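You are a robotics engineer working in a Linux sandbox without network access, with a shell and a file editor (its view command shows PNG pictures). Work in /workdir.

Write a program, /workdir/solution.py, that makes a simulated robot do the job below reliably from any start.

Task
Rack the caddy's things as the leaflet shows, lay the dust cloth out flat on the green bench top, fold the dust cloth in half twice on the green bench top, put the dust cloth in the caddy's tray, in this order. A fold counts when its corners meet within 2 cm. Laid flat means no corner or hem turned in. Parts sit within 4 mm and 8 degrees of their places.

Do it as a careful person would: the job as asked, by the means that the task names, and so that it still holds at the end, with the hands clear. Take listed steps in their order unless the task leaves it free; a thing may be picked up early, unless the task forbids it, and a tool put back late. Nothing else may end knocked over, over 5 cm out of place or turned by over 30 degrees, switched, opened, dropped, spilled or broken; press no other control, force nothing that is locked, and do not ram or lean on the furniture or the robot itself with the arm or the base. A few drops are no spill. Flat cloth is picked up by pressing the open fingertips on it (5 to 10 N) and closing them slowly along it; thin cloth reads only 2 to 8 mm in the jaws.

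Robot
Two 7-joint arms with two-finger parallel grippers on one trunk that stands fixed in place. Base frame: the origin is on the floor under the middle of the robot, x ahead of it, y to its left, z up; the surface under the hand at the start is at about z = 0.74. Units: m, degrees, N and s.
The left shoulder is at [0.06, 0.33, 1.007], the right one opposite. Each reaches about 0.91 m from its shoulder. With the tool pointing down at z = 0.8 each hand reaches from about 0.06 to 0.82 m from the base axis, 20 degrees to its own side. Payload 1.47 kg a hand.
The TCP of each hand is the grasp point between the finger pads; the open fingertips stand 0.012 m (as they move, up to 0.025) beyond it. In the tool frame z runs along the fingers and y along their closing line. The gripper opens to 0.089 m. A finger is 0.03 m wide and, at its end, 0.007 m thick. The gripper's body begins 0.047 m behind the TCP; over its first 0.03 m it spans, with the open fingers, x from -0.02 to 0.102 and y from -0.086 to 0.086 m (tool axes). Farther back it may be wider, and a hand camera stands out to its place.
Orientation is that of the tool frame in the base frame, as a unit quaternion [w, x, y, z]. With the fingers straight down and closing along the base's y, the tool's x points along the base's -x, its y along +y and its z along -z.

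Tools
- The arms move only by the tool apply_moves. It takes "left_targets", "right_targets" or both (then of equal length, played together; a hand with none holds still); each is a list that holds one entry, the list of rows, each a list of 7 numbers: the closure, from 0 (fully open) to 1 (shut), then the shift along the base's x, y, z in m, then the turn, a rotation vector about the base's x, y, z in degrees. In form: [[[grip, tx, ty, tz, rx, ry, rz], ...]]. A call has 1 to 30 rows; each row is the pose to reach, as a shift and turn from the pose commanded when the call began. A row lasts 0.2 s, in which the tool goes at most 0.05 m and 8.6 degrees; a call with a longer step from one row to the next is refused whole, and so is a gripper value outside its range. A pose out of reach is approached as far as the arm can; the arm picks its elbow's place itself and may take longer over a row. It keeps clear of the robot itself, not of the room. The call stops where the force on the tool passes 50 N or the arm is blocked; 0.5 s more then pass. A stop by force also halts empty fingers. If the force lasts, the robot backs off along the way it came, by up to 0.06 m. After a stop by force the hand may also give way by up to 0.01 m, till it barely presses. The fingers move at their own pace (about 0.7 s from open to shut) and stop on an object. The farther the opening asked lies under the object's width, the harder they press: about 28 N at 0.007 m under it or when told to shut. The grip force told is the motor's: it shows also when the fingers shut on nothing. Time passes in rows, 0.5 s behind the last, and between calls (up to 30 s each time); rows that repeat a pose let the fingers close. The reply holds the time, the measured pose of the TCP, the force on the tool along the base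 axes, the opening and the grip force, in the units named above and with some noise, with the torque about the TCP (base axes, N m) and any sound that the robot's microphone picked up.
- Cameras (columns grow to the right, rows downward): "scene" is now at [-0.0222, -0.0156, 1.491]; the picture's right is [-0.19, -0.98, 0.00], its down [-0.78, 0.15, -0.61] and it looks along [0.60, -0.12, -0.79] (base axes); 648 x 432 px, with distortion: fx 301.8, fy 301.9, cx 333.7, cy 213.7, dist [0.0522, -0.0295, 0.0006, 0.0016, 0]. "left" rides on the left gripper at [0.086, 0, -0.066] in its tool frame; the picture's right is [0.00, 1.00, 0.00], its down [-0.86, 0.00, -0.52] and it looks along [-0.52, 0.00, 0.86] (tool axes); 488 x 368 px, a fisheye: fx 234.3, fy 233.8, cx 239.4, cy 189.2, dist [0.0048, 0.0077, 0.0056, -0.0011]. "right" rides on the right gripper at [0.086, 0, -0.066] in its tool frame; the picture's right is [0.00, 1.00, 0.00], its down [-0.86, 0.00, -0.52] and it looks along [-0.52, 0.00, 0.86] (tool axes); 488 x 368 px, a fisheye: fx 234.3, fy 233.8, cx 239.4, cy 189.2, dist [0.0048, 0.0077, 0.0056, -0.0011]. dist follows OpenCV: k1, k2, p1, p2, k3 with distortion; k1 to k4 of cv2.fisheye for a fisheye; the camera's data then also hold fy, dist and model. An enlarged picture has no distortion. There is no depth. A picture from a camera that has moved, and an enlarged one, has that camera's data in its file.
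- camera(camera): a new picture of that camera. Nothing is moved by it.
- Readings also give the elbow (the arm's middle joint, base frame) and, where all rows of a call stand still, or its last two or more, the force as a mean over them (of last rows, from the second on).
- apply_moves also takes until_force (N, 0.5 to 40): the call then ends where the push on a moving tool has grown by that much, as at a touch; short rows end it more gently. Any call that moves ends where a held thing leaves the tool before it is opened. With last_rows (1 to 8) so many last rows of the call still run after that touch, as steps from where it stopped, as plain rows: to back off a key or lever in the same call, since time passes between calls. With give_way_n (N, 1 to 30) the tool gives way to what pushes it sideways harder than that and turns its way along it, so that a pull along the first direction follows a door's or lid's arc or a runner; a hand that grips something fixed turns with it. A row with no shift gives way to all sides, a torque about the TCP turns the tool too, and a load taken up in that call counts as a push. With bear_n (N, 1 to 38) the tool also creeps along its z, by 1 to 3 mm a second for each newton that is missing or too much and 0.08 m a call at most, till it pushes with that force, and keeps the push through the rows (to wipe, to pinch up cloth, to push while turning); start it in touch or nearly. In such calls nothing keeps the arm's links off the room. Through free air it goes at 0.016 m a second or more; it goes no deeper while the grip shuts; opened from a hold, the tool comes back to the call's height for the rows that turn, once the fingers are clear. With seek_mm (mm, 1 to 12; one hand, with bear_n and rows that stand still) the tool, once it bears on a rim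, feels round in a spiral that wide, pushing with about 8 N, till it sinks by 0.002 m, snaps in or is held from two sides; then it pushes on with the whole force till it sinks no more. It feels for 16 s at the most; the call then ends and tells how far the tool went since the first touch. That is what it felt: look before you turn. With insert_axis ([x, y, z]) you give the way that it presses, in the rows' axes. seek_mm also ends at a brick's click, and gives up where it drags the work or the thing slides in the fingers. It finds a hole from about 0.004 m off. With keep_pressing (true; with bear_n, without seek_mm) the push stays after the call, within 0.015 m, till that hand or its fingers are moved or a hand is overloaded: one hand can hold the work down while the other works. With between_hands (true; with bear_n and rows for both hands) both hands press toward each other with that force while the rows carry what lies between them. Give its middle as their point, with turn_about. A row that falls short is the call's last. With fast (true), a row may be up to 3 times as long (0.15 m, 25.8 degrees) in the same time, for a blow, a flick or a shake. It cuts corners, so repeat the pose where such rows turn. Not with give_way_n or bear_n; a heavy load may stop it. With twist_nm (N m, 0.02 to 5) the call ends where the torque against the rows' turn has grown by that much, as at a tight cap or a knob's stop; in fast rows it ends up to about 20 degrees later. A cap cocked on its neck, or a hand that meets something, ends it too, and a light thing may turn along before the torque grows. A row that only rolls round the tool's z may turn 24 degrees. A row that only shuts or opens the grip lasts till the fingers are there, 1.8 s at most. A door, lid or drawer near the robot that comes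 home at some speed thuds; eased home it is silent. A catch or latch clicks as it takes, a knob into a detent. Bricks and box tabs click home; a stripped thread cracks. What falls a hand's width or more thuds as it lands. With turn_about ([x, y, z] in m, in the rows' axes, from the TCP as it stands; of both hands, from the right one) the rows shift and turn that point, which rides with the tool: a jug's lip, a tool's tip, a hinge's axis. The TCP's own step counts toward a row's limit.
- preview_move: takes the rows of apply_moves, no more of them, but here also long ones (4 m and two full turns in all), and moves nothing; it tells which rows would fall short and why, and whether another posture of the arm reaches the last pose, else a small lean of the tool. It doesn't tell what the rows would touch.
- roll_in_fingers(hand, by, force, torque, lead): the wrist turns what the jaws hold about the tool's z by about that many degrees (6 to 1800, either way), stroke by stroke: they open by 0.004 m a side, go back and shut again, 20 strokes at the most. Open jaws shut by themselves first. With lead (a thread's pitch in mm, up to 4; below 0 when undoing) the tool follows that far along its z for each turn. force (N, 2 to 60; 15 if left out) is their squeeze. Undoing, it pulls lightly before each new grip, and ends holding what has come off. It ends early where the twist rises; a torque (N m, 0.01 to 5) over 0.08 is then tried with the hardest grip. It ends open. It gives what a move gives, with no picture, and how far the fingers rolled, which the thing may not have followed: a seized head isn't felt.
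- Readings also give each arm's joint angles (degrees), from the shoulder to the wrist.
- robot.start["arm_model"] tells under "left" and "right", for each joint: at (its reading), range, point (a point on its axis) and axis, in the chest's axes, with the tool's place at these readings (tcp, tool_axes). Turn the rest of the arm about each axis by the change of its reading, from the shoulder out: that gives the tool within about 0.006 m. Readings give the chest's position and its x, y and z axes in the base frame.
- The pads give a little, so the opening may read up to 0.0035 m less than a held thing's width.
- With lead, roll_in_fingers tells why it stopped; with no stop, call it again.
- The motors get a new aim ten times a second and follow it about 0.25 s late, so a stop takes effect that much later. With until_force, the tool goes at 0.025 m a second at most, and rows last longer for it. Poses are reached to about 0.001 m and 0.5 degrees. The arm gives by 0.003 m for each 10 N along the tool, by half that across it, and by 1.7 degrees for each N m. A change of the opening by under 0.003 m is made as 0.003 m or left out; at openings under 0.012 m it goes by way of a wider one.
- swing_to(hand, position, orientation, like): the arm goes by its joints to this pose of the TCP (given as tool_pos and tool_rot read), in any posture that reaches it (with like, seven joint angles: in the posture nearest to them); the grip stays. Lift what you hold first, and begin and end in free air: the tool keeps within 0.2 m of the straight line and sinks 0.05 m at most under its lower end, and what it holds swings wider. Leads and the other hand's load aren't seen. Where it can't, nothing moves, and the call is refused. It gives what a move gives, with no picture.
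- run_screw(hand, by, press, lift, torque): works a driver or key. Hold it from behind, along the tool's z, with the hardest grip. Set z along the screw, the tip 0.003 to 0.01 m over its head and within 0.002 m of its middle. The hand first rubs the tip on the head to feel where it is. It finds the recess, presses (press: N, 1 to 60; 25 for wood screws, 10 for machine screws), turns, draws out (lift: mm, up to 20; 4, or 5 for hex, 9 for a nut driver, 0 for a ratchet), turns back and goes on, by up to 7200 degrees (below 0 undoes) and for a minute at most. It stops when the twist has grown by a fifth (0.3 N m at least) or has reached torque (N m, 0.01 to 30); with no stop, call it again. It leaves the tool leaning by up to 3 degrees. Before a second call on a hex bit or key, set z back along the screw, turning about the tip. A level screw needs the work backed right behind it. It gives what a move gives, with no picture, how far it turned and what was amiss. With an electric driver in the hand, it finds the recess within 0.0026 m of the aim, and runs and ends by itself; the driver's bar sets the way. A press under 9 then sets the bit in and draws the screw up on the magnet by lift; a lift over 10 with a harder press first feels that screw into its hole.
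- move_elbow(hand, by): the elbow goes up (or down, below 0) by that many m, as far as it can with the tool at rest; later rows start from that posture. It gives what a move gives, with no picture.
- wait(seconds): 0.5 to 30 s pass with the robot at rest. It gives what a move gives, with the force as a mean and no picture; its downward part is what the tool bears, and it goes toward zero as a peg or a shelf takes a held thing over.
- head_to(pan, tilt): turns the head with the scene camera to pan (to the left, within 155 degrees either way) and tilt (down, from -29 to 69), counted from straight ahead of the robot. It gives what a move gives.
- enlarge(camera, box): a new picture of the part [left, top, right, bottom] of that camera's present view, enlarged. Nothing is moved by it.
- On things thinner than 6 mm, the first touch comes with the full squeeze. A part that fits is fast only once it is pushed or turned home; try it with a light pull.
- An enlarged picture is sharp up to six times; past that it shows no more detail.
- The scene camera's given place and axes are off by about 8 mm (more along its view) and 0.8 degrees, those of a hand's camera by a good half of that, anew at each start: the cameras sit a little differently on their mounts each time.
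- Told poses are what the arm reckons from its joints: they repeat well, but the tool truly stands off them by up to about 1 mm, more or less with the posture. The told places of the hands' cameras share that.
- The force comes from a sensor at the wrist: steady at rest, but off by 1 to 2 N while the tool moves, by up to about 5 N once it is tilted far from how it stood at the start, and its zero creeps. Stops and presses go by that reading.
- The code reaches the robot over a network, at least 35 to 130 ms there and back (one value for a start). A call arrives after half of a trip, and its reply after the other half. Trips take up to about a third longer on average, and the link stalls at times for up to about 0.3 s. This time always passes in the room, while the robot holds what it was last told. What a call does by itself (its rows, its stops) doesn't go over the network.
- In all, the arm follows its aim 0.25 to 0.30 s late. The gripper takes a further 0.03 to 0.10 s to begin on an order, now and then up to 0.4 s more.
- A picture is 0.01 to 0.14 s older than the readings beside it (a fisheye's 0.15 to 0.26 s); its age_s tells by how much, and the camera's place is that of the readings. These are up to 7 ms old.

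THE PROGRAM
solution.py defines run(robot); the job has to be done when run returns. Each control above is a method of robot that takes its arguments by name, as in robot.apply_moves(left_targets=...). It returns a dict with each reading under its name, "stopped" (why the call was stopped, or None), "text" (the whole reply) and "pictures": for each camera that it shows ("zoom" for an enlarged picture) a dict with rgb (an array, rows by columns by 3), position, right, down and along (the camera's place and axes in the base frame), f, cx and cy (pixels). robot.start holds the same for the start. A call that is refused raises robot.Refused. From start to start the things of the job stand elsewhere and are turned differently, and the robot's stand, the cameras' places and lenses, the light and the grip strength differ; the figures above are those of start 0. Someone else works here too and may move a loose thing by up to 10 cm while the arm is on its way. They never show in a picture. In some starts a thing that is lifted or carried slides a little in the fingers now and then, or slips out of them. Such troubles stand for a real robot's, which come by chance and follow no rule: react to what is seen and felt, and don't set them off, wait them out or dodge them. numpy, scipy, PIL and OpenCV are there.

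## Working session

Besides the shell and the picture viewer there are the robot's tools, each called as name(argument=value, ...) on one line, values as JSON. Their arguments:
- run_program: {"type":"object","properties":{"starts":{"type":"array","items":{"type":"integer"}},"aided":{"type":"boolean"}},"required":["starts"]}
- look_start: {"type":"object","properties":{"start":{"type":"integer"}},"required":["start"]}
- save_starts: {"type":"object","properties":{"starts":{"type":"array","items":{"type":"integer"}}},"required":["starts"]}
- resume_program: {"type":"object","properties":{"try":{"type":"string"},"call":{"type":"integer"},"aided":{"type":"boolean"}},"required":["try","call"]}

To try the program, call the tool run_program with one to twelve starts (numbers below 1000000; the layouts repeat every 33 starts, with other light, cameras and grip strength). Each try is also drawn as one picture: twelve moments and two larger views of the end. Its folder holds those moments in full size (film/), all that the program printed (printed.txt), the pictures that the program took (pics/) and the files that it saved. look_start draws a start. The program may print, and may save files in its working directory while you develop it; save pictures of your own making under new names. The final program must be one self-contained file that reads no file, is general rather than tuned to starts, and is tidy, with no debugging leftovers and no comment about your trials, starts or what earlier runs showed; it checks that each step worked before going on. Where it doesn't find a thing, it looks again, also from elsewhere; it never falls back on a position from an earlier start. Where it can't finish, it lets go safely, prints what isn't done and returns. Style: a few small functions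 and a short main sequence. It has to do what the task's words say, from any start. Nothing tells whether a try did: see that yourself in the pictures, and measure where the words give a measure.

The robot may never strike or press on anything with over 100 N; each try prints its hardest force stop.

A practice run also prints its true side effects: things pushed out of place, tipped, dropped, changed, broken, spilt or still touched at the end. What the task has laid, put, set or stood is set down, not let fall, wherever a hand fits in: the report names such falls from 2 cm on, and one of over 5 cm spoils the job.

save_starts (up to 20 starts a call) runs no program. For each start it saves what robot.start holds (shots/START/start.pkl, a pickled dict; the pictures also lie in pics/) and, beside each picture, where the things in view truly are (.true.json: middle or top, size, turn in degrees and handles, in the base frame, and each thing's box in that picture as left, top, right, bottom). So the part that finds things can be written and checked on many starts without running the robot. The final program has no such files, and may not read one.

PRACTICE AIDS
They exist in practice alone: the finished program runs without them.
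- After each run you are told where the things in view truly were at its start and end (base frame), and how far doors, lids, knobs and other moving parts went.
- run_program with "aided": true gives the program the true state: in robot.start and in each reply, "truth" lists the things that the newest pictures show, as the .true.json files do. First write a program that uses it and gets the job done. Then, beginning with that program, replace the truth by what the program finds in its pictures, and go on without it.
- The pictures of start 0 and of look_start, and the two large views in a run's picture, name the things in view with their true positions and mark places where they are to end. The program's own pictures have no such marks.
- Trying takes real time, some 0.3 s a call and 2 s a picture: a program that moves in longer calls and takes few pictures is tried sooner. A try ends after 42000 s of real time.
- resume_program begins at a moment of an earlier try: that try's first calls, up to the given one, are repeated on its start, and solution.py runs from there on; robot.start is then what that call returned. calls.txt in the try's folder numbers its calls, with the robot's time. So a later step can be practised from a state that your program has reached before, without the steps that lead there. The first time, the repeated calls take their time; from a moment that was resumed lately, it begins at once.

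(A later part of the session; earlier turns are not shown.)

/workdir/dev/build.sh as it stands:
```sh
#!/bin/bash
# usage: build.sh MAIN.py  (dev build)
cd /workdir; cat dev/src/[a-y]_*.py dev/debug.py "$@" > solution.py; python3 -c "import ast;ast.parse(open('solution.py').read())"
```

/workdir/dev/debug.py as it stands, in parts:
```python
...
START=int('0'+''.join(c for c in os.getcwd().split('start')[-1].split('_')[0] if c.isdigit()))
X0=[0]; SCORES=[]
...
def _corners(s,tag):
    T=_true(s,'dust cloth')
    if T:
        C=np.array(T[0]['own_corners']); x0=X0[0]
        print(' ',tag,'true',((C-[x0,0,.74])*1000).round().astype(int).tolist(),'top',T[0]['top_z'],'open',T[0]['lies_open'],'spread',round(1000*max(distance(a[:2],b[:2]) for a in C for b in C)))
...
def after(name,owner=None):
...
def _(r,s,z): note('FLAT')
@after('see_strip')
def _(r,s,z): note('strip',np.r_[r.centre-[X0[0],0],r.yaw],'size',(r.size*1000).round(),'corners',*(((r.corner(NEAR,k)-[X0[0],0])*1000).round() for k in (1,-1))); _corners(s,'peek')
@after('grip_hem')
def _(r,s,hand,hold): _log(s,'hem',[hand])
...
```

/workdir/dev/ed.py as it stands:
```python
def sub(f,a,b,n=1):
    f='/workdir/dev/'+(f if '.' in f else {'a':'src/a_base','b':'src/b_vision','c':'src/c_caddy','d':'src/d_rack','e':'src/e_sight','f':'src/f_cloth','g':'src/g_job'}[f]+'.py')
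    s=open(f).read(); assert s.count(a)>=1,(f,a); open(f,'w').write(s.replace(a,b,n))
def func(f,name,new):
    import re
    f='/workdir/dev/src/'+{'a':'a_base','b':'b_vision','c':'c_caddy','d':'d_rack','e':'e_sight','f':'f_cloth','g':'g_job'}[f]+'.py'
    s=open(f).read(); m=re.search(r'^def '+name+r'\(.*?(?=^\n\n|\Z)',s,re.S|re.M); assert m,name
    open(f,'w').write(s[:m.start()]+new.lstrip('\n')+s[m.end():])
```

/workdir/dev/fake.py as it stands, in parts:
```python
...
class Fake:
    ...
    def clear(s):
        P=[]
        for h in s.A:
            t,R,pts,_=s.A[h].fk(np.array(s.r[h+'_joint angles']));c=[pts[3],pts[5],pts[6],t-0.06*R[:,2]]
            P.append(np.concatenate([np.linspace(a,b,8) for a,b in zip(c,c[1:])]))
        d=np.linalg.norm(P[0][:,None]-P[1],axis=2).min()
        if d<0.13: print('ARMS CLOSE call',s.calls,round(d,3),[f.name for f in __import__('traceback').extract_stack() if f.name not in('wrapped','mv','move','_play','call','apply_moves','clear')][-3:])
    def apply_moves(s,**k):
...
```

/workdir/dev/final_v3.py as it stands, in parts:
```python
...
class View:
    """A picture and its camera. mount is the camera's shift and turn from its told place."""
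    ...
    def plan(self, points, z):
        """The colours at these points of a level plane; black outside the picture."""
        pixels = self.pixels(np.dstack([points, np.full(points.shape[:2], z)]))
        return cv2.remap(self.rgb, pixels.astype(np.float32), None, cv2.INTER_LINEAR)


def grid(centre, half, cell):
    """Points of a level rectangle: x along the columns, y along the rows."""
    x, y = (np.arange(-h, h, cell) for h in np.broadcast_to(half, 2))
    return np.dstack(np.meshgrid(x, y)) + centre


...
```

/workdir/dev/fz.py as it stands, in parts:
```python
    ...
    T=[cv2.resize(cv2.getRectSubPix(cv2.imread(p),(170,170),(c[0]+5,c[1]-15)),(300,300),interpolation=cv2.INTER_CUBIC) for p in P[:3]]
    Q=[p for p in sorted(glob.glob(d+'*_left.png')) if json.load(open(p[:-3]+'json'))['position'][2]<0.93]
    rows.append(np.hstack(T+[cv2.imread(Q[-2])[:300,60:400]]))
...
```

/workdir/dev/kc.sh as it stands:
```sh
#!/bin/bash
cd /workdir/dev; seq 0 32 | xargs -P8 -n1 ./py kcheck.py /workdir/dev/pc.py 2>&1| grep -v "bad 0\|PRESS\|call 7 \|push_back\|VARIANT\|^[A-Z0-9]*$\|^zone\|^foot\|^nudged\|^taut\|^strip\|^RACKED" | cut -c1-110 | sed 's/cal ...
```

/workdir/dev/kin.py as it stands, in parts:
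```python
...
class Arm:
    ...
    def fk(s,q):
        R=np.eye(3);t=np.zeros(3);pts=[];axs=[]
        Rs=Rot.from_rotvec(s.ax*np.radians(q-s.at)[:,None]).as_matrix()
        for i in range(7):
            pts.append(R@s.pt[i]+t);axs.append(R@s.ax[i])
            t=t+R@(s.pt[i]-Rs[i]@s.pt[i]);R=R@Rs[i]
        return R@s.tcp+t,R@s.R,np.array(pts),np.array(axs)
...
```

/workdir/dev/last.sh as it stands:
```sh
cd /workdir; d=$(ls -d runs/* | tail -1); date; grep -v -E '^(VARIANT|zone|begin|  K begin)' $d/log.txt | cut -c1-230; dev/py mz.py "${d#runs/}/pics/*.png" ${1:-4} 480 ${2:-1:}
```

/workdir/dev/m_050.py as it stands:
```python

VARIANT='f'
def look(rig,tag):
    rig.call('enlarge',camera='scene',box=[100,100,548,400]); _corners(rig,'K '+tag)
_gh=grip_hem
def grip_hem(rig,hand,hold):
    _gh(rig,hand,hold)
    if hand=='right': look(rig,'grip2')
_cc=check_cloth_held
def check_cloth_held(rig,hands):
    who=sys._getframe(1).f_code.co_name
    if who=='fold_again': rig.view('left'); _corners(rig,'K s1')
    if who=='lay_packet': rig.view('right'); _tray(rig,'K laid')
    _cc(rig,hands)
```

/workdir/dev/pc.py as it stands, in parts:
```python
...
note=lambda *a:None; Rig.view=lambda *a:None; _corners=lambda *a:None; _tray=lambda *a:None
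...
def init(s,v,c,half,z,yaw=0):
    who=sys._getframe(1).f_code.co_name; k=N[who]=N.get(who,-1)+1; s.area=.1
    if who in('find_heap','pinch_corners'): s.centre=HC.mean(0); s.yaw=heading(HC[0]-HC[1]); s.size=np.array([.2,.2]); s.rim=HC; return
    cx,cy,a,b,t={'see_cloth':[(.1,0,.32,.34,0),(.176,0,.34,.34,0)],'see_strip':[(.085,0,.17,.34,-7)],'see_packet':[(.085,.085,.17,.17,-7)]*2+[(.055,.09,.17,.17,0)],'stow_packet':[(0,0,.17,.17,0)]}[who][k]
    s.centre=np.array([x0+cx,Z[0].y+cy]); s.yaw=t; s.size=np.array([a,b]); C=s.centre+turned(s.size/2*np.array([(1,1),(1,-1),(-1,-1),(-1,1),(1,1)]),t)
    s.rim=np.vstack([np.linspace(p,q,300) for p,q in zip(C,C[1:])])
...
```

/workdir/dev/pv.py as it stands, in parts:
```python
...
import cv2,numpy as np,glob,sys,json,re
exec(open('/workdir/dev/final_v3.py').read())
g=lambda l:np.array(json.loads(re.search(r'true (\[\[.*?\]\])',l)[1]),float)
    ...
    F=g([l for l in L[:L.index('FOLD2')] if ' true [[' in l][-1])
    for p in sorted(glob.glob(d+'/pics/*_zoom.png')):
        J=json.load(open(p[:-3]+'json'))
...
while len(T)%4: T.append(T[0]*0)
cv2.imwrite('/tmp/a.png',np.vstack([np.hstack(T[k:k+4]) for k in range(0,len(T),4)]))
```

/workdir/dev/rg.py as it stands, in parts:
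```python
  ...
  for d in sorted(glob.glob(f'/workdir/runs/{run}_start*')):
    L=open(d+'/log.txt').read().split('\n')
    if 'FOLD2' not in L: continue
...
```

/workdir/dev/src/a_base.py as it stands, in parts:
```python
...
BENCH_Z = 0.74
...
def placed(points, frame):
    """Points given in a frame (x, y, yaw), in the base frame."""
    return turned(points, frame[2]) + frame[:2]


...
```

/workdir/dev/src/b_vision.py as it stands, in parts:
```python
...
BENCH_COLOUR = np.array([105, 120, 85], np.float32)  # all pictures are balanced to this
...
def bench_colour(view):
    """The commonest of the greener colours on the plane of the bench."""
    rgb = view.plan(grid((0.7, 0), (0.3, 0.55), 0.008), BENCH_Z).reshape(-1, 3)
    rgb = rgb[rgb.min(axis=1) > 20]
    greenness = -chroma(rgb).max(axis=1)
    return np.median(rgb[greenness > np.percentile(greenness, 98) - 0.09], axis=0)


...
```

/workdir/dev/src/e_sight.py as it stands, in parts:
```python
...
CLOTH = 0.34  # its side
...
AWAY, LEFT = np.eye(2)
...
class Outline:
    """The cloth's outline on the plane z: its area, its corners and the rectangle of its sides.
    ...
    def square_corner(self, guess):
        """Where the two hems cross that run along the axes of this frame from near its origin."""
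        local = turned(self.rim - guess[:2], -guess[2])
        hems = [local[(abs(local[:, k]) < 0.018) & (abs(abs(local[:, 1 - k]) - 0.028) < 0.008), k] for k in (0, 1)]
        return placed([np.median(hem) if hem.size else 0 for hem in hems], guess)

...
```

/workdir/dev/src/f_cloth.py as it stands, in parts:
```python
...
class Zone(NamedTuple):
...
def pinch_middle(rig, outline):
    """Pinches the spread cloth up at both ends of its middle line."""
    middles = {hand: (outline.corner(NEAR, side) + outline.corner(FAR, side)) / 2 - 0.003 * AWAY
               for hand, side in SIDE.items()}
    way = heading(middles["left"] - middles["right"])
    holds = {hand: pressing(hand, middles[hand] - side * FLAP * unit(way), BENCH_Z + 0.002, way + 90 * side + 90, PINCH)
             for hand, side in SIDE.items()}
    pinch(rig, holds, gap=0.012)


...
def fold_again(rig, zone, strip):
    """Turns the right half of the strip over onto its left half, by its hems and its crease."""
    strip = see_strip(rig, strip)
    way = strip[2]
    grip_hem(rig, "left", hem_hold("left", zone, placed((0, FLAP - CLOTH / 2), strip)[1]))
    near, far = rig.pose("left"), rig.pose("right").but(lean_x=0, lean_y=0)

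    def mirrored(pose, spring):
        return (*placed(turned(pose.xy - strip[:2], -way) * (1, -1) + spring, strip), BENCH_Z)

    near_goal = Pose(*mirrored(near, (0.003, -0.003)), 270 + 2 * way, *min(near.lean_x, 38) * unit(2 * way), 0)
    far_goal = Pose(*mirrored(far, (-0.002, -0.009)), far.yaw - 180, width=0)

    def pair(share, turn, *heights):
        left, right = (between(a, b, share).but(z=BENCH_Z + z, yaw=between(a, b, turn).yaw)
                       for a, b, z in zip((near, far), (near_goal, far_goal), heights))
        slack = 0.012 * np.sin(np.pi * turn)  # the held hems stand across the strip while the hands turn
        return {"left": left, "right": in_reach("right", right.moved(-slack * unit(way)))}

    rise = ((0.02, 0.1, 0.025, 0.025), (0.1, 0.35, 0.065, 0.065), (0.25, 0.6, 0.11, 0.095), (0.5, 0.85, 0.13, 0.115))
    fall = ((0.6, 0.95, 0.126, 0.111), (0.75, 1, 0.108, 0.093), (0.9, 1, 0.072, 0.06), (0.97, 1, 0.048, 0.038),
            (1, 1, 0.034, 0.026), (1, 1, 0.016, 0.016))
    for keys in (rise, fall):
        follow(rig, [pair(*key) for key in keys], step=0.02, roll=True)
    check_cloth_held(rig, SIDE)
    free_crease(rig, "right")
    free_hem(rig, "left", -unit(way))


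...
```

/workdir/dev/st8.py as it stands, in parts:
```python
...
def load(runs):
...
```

```bash
cd /workdir/dev; python3 - <<'E'
s=open('pc.py').read()
s=s.replace("    cx,cy,a,b,t={","    if who=='see_corner': s.size=np.array([.17,.1]); s.rim=np.zeros((1,2)); return\n    cx,cy,a,b,t={")
open('pc.py','w').write(s)
s=open('fake.py').read()
s=s.replace("        if d<0.13: print(","""        if 'see_corner' in [f.name for f in __import__('traceback').extract_stack()]:
            C=[]
            for h in s.A:
                t,R,pts,_=s.A[h].fk(np.array(s.r[h+'_joint angles'])); C.append(t+R@[.1,0,-.075])
            e=min(np.linalg.norm(P[1]-C[0],axis=1).min(),np.linalg.norm(P[0]-C[1],axis=1).min(),np.linalg.norm(C[0]-C[1]))
            s.sc=np.minimum(getattr(s,'sc',[9,9]),[d,e])
        elif hasattr(s,'sc'): print('corner clearance',s.sc.round(2)); del s.sc
        if d<0.13: print(""")
open('fake.py','w').write(s)
E
cd ..; cat > dev/m_051.py <<'E'

_sc=see_corner
def see_corner(rig,strip,side,turn):
    r=_sc(rig,strip,side,turn); print('corner',side,turn,((r-[X0[0],0])*1000).round(1).tolist()); return r
_ss=see_strip
def see_strip(rig,strip):
    r=_ss(rig,strip); note('strip',np.r_[r[:2]-[X0[0],0],r[2]],'guess',np.r_[strip[:2]-[X0[0],0],strip[2]],'corners [0 0]'); _corners(rig,'peek'); return r
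E
python3 - <<'E'
s=open('/workdir/dev/debug.py').read()
a=s.index("@after('see_strip')"); b=s.index("@after('grip_hem')")
s=s[:a]+'''@after('see_corner')
def _(r,s,strip,side,turn): print('corner',side,turn,((r-[X0[0],0])*1000).round(1).tolist())
@after('see_strip')
def _(r,s,strip): note('strip',np.r_[r[:2]-[X0[0],0],r[2]],'guess',np.r_[strip[:2]-[X0[0],0],strip[2]],'corners [0 0]'); _corners(s,'peek')
'''+s[b:]
open('/workdir/dev/debug.py','w').write(s)
E
rm dev/m_051.py; dev/build.sh dev/m_050.py; K=0 timeout 550 dev/kc.sh 30 | grep -v "^ *[0-9]* corner -\?1 " | cut -c1-200
```

```text
    132   File "<string>", line 1330, in wrapped
     66 Traceback (most recent last):
     66 AttributeError: 'function' object has no attribute 'round'
     66   File "<string>", line 124, in call
     66   File "/workdir/dev/fake.py", line 28, in clear
     66     elif hasattr(s,'sc'): print('corner clearance',s.sc.round(2)); del s.sc
     66                                                    ^^^^^^^^^^
     33 Stopped, because 'function' object has no attribute 'round'. Not done: rack the things, lay the cloth flat, fo
     33 During handling of the above exception, another exception occurred:
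     33   File "<string>", line 900, in set_down
     33   File "<string>", line 25, in mv
     33   File "<string>", line 211, in park
     33   File "<string>", line 205, in swing
     33   File "<string>", line 195, in let_go
     33   File "<string>", line 192, in grip
     33   File "<string>", line 189, in _play
     33   File "<string>", line 170, in move
     33   File "<string>", line 1392, in run
     33   File "<string>", line 1290, in run
     33   File "<string>", line 1285, in run
     33   File "<string>", line 1264, in do_job
     33   File "/workdir/dev/kcheck.py", line 5, in <module>
     33   File "/workdir/dev/fake.py", line 41, in swing_to
     33   File "/workdir/dev/fake.py", line 39, in apply_moves
     33     ~~~~~~~^^
     33     s.clear();s.r['t']+=0.2*len(rows)+0.6;return dict(s.r)
     33     s.calls+=1;w,x,y,z=orientation;s.set(hand,np.array(position),Rot.from_quat([x,y,z,w]),like);s.clear();s.r[
     33     os.makedirs(f'/tmp/f/start{i}',exist_ok=True);os.chdir(f'/tmp/f/start{i}');ns={};exec(open('/workdir/solut
     33                                                                                                 ~~~~~~~^^
     33                                                                                                               
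```

```bash
cd /workdir; sed -i "s/s\.sc\b/s.ccl/g; s/'sc'/'ccl'/g" dev/fake.py; git diff --stat 2>/dev/null | tail -1; grep -n "ccl" dev/fake.py | cut -c1-160; K=0 timeout 550 dev/kc.sh 300 | grep -v "^ *[0-9]* corner -\?1 " | cut -c1-200 | head -30
```

```text
27:            s.ccl=np.minimum(getattr(s,'ccl',[9,9]),[d,e])
28:        elif hasattr(s,'ccl'): print('corner clearance',s.ccl.round(2)); del s.ccl
    132   File "<string>", line 1330, in wrapped
     66 Traceback (most recent last):
     66 AttributeError: 'function' object has no attribute 'round'
     66   File "<string>", line 124, in call
     66   File "/workdir/dev/fake.py", line 28, in clear
     66     elif hasattr(s,'ccl'): print('corner clearance',s.ccl.round(2)); del s.ccl
     66                                                     ^^^^^^^^^^^
     33 Stopped, because 'function' object has no attribute 'round'. Not done: rack the things, lay the cloth flat, fo
     33 During handling of the above exception, another exception occurred:
     33   File "<string>", line 900, in set_down
     33   File "<string>", line 25, in mv
     33   File "<string>", line 211, in park
     33   File "<string>", line 205, in swing
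     33   File "<string>", line 195, in let_go
     33   File "<string>", line 192, in grip
     33   File "<string>", line 189, in _play
     33   File "<string>", line 170, in move
     33   File "<string>", line 1392, in run
     33   File "<string>", line 1290, in run
     33   File "<string>", line 1285, in run
     33   File "<string>", line 1264, in do_job
     33   File "/workdir/dev/kcheck.py", line 5, in <module>
     33   File "/workdir/dev/fake.py", line 41, in swing_to
     33   File "/workdir/dev/fake.py", line 39, in apply_moves
     33     ~~~~~~~^^
     33     s.clear();s.r['t']+=0.2*len(rows)+0.6;return dict(s.r)
     33     s.calls+=1;w,x,y,z=orientation;s.set(hand,np.array(position),Rot.from_quat([x,y,z,w]),like);s.clear();s.r[
     33     os.makedirs(f'/tmp/f/start{i}',exist_ok=True);os.chdir(f'/tmp/f/start{i}');ns={};exec(open('/workdir/solut
     33                                                                                                 ~~~~~~~^^
     33                                                                                                               
```

```bash
cd /workdir; sed -i "s/getattr(s,'ccl',\[9,9\])/s.__dict__.get('ccl',[9,9])/; s/hasattr(s,'ccl')/'ccl' in s.__dict__/" dev/fake.py; K=0 timeout 550 dev/kc.sh 300 | grep -v "^ *[0-9]* corner -\?1 " | cut -c1-200 | head -24
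```

```text
      5 corner clearance [0.2  0.17]
      4 corner clearance [0.2  0.16]
      4 corner clearance [0.19 0.16]
      4 -
      3 corner clearance [0.2  0.15]
      3 corner clearance [0.18 0.16]
      3 corner clearance [0.17 0.16]
      3 corner clearance [0.16 0.15]
      2 corner clearance [0.18 0.15]
      2 UNREACHABLE  right [0.818 0.1   0.752] 0.01 [ 48. 109. -95.  27.  -2.  20.  19.]
      1 corner clearance [0.17 0.15]
      1 corner clearance [0.17 0.14]
      1 corner clearance [0.16 0.16]
      1 corner clearance [0.15 0.15]
      1 corner clearance [0.14 0.16]
      1 corner clearance [0.14 0.15]
      1 UNREACHABLE  right [0.818 0.1   0.752] 0.01 [ 48. 108. -94.  27.  -4.  20.  20.]
      1 UNREACHABLE  left [0.255 0.11  0.821] 0.003 [ 30. -31.  27. 179. -32.   9. -18.]
      1 ARMS CLOSE  0.13 ['grip_hem', 'swing', 'swing_to']
      1 ARMS CLOSE  0.129 ['grip_hem', 'swing', 'swing_to']
      1 ARMS CLOSE  0.122 ['grip_hem', 'swing', 'swing_to']
      1 ARMS CLOSE  0.122 ['fold_again', 'grip_hem', 'grip_hem']
      1    in free_hem fold_again 3
```

```bash
cd /workdir; cat > dev/l.py <<'E'
import cv2,numpy as np,glob,sys,json,re
exec(open('/workdir/dev/final_v3.py').read())
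T=[]
for s in (1057,1062,1064,1082):
    d=f'/workdir/runs/050_start{s}'; L=open(d+'/log.txt').read().split('\n')
    z=[l for l in L if l.startswith('zone')][0].split(); y,x0=float(z[2]),float(z[4])
    C=open(d+'/calls.txt').read().split('\n')
    n=[l.split()[0] for l in C if 'enlarge' in l and 'left' in l]
    p=[p for p in glob.glob(d+'/pics/*_zoom.png') if int(p.split('/')[-1][:3])==int(re.sub(r'\D','',n[0]))] if n else []
    if not p: print(C[150:153]); break
    J=json.load(open(p[0][:-3]+'json')); J['rgb']=cv2.imread(p[0])
    im=np.ascontiguousarray(np.clip(View(J,np.zeros(6)).plan(grid((x0+.075,y+.01),(.13,.21),.00075),.744),0,255).astype(np.uint8).transpose(1,0,2)[::-1,::-1])
    T.append(cv2.putText(im,str(s),(4,22),0,.7,(255,255,255),2))
cv2.imwrite('/tmp/a.png',np.vstack([np.hstack(T[k:k+2]) for k in range(0,len(T),2)]))
E
dev/py l.py
```

```text
['151 261.6 s camera', '152 264.1 s apply_moves', '153 264.2 s enlarge']Traceback (most recent call last):
  File "/workdir/dev/l.py", line 14, in <module>
    cv2.imwrite('/tmp/a.png',np.vstack([np.hstack(T[k:k+2]) for k in range(0,len(T),2)]))
                             ~~~~~~~~~^^^^^^^^^^^^^^^^^^^^^^^^^^^^^^^^^^^^^^^^^^^^^^^^^^
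    return _nx.concatenate(arrs, 0, dtype=dtype, casting=casting)
           ~~~~~~~~~~~~~~~^^^^^^^^^^^^^^^^^^^^^^^^^^^^^^^^^^^^^^^
ValueError: need at least one array to concatenate
```

View /tmp/a.png

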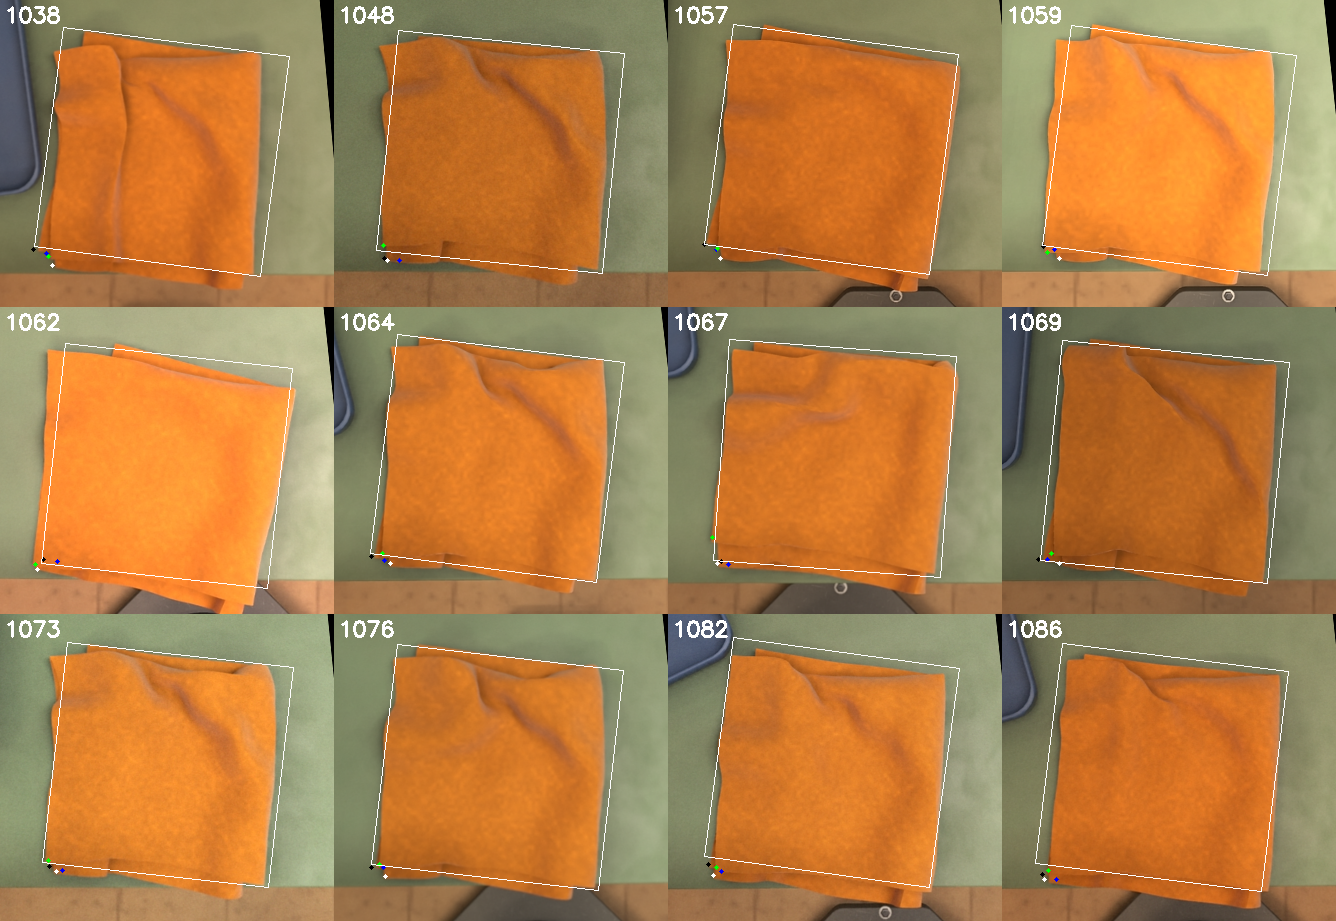

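```bash
cd /workdir; cat > dev/l.py <<'E'
import cv2,numpy as np,glob,sys,json,re
exec(open('/workdir/dev/final_v3.py').read())
T=[]
for s in (1057,1062,1064,1082):
    d=f'/workdir/runs/050_start{s}'; L=open(d+'/log.txt').read().split('\n')
    z=[l for l in L if l.startswith('zone')][0].split(); y,x0=float(z[2]),float(z[4])
    P=sorted(glob.glob(d+'/pics/*.png')); k=[i for i,p in enumerate(P) if p.endswith('_left.png')][1]; p=P[k-1]
    J=json.load(open(p[:-3]+'json')); J['rgb']=cv2.imread(p)
    im=np.ascontiguousarray(np.clip(View(J,np.zeros(6)).plan(grid((x0+.075,y+.01),(.13,.21),.00075),.744),0,255).astype(np.uint8).transpose(1,0,2)[::-1,::-1])
    T.append(cv2.putText(im,str(s),(4,22),0,.7,(255,255,255),2))
cv2.imwrite('/tmp/b.png',np.vstack([np.hstack(T[k:k+2]) for k in range(0,len(T),2)]))
E
rm -f /tmp/b.png; dev/py l.py
```

```text
(no output)
```

View /tmp/b.png

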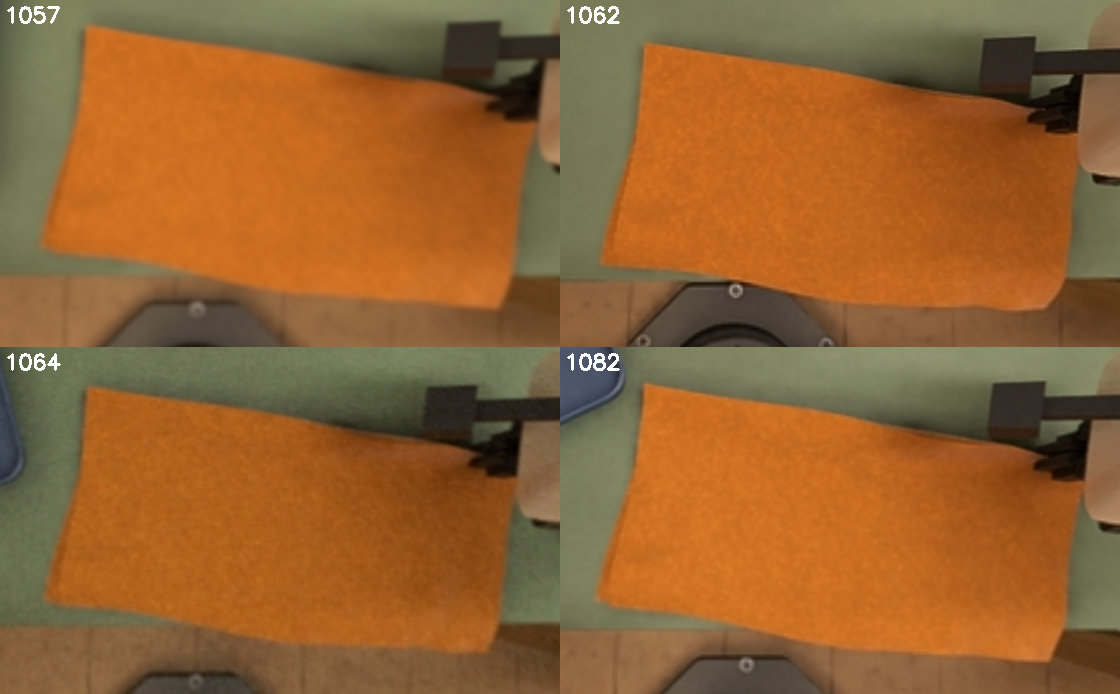

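```bash
cd /workdir/dev; cat > l.py <<'E'
from ed import *
sub('f','''mirrored(near, (0.003, -0.003))''','''mirrored(near, (0.004, -0.008))''')
sub('f','''mirrored(far, (-0.002, -0.009))''','''mirrored(far, FAR_SPRING)''')
sub('f','''/ 2 - 0.003 * AWAY''','''/ 2 - 0.0045 * AWAY''')
E
python3 l.py; cd ..; python3 - <<'E'
s=open('/workdir/dev/m_050.py').read().replace("VARIANT='f'","""STARTS=[1089+k for k in (0,2,4,7,10,12,14,16,19,22,27,32)]
K=STARTS.index(START) if START in STARTS else int(os.environ.get('K',0))
VARIANT='jk'[K%2]
FAR_SPRING=[(-0.001,-0.017),(-0.002,-0.03)][K%2]""")
open('/workdir/dev/m_051.py','w').write(s); print([1089+k for k in (0,2,4,7,10,12,14,16,19,22,27,32)])
E
dev/build.sh dev/m_051.py; K=1 timeout 550 dev/kc.sh 300 | grep -v "^ *[0-9]* corner " | cut -c1-200 | head -12
```

```text
[1089, 1091, 1093, 1096, 1099, 1101, 1103, 1105, 1108, 1111, 1116, 1121]
      3 -
      2 UNREACHABLE  right [0.818 0.1   0.752] 0.01 [ 48. 109. -95.  27.  -2.  20.  19.]
      1 UNREACHABLE  right [0.818 0.1   0.752] 0.01 [ 48. 108. -94.  27.  -4.  20.  20.]
      1 ARMS CLOSE  0.13 ['grip_hem', 'swing', 'swing_to']
      1 ARMS CLOSE  0.129 ['grip_hem', 'swing', 'swing_to']
      1 ARMS CLOSE  0.122 ['grip_hem', 'swing', 'swing_to']
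      1 ARMS CLOSE  0.122 ['fold_again', 'grip_hem', 'grip_hem']
```

```bash
cd /workdir; cat > dev/l.py <<'E'
import cv2,numpy as np,glob,sys,json,re
exec(''.join(open(f).read() for f in sorted(glob.glob('/workdir/dev/src/[a-y]_*.py'))))
g=lambda l:np.array(json.loads(re.search(r'true (\[\[.*?\]\])',l)[1]),float)
for s in (1057,1062,1064,1082,1067,1048):
    d=f'/workdir/runs/050_start{s}'; L=open(d+'/log.txt').read().split('\n')
    z=[l for l in L if l.startswith('zone')][0].split(); e,y,x0=float(z[1]),float(z[2]),float(z[4])
    P=sorted(glob.glob(d+'/pics/*.png')); k=[i for i,p in enumerate(P) if p.endswith('_left.png')][1]; p=P[k-1]
    J=json.load(open(p[:-3]+'json')); J['rgb']=cv2.imread(p)[...,::-1]
    v=View(J,np.zeros(6)); v.rgb*=BENCH_COLOUR/bench_colour(v)
    strip=np.r_[placed((-.148,0),(e+.138,y,-7)),-7]; o=[]
    for side in (1,-1):
        guess=np.r_[placed((0,side*CLOTH/2),strip),strip[2]]
        O=Outline(v,placed((0.09,-side*0.05),guess),(0.13,0.09),BENCH_Z+.002,strip[2])
        o.append((((O.square_corner(guess)-[x0,0])*1000).round(1).tolist(),(O.size*1000).round().tolist(),round(O.area/CLOTH**2,2)))
    print(s,o,g([l for l in L if 'peek' in l][0])[:,:2].tolist())
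E
dev/py l.py
```

```text
1057 [([18.8, 186.2], [167.0, 129.0], 0.19), ([-28.0, -161.7], [163.0, 149.0], 0.22)] [[17.0, 193.0], [13.0, 184.0], [-30.0, -149.0], [-28.0, -145.0]]
1062 [([7.7, 151.0], [165.0, 130.0], 0.19), ([-28.2, -194.7], [146.0, 144.0], 0.2)] [[8.0, 154.0], [7.0, 144.0], [-29.0, -188.0], [-30.0, -186.0]]
1064 [([14.4, 183.5], [162.0, 127.0], 0.18), ([-22.9, -157.4], [150.0, 139.0], 0.19)] [[15.0, 193.0], [13.0, 182.0], [-27.0, -150.0], [-28.0, -147.0]]
1082 [([13.2, 176.6], [165.0, 133.0], 0.19), ([-36.3, -168.9], [152.0, 143.0], 0.21)] [[18.0, 180.0], [13.0, 170.0], [-30.0, -165.0], [-28.0, -158.0]]
1067 [([15.5, 82.0], [167.0, 139.0], 0.2), ([-35.3, -265.9], [153.0, 133.0], 0.2)] [[10.0, 76.0], [8.0, 70.0], [-26.0, -262.0], [-15.0, -265.0]]
1048 [([11.7, 194.0], [164.0, 139.0], 0.2), ([-30.8, -152.4], [149.0, 134.0], 0.19)] [[12.0, 188.0], [10.0, 178.0], [-27.0, -152.0], [-22.0, -151.0]]
```

```bash
cd /workdir; sed -i 's/mirrored(near, (0.004, -0.008))/mirrored(near, (0.004, -0.004))/' dev/src/f_cloth.py; sed -i 's/(-0.001,-0.017),(-0.002,-0.03)/(-0.001,-0.013),(-0.002,-0.027)/' dev/m_051.py; dev/build.sh dev/m_051.py; grep -n "SPRING\|mirrored(near" solution.py | cut -c1-150
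```

```text
1149:    near_goal = Pose(*mirrored(near, (0.004, -0.004)), 270 + 2 * way, *min(near.lean_x, 38) * unit(2 * way), 0)
1150:    far_goal = Pose(*mirrored(far, FAR_SPRING), far.yaw - 180, width=0)
1409:FAR_SPRING=[(-0.001,-0.013),(-0.002,-0.027)][K%2]
```

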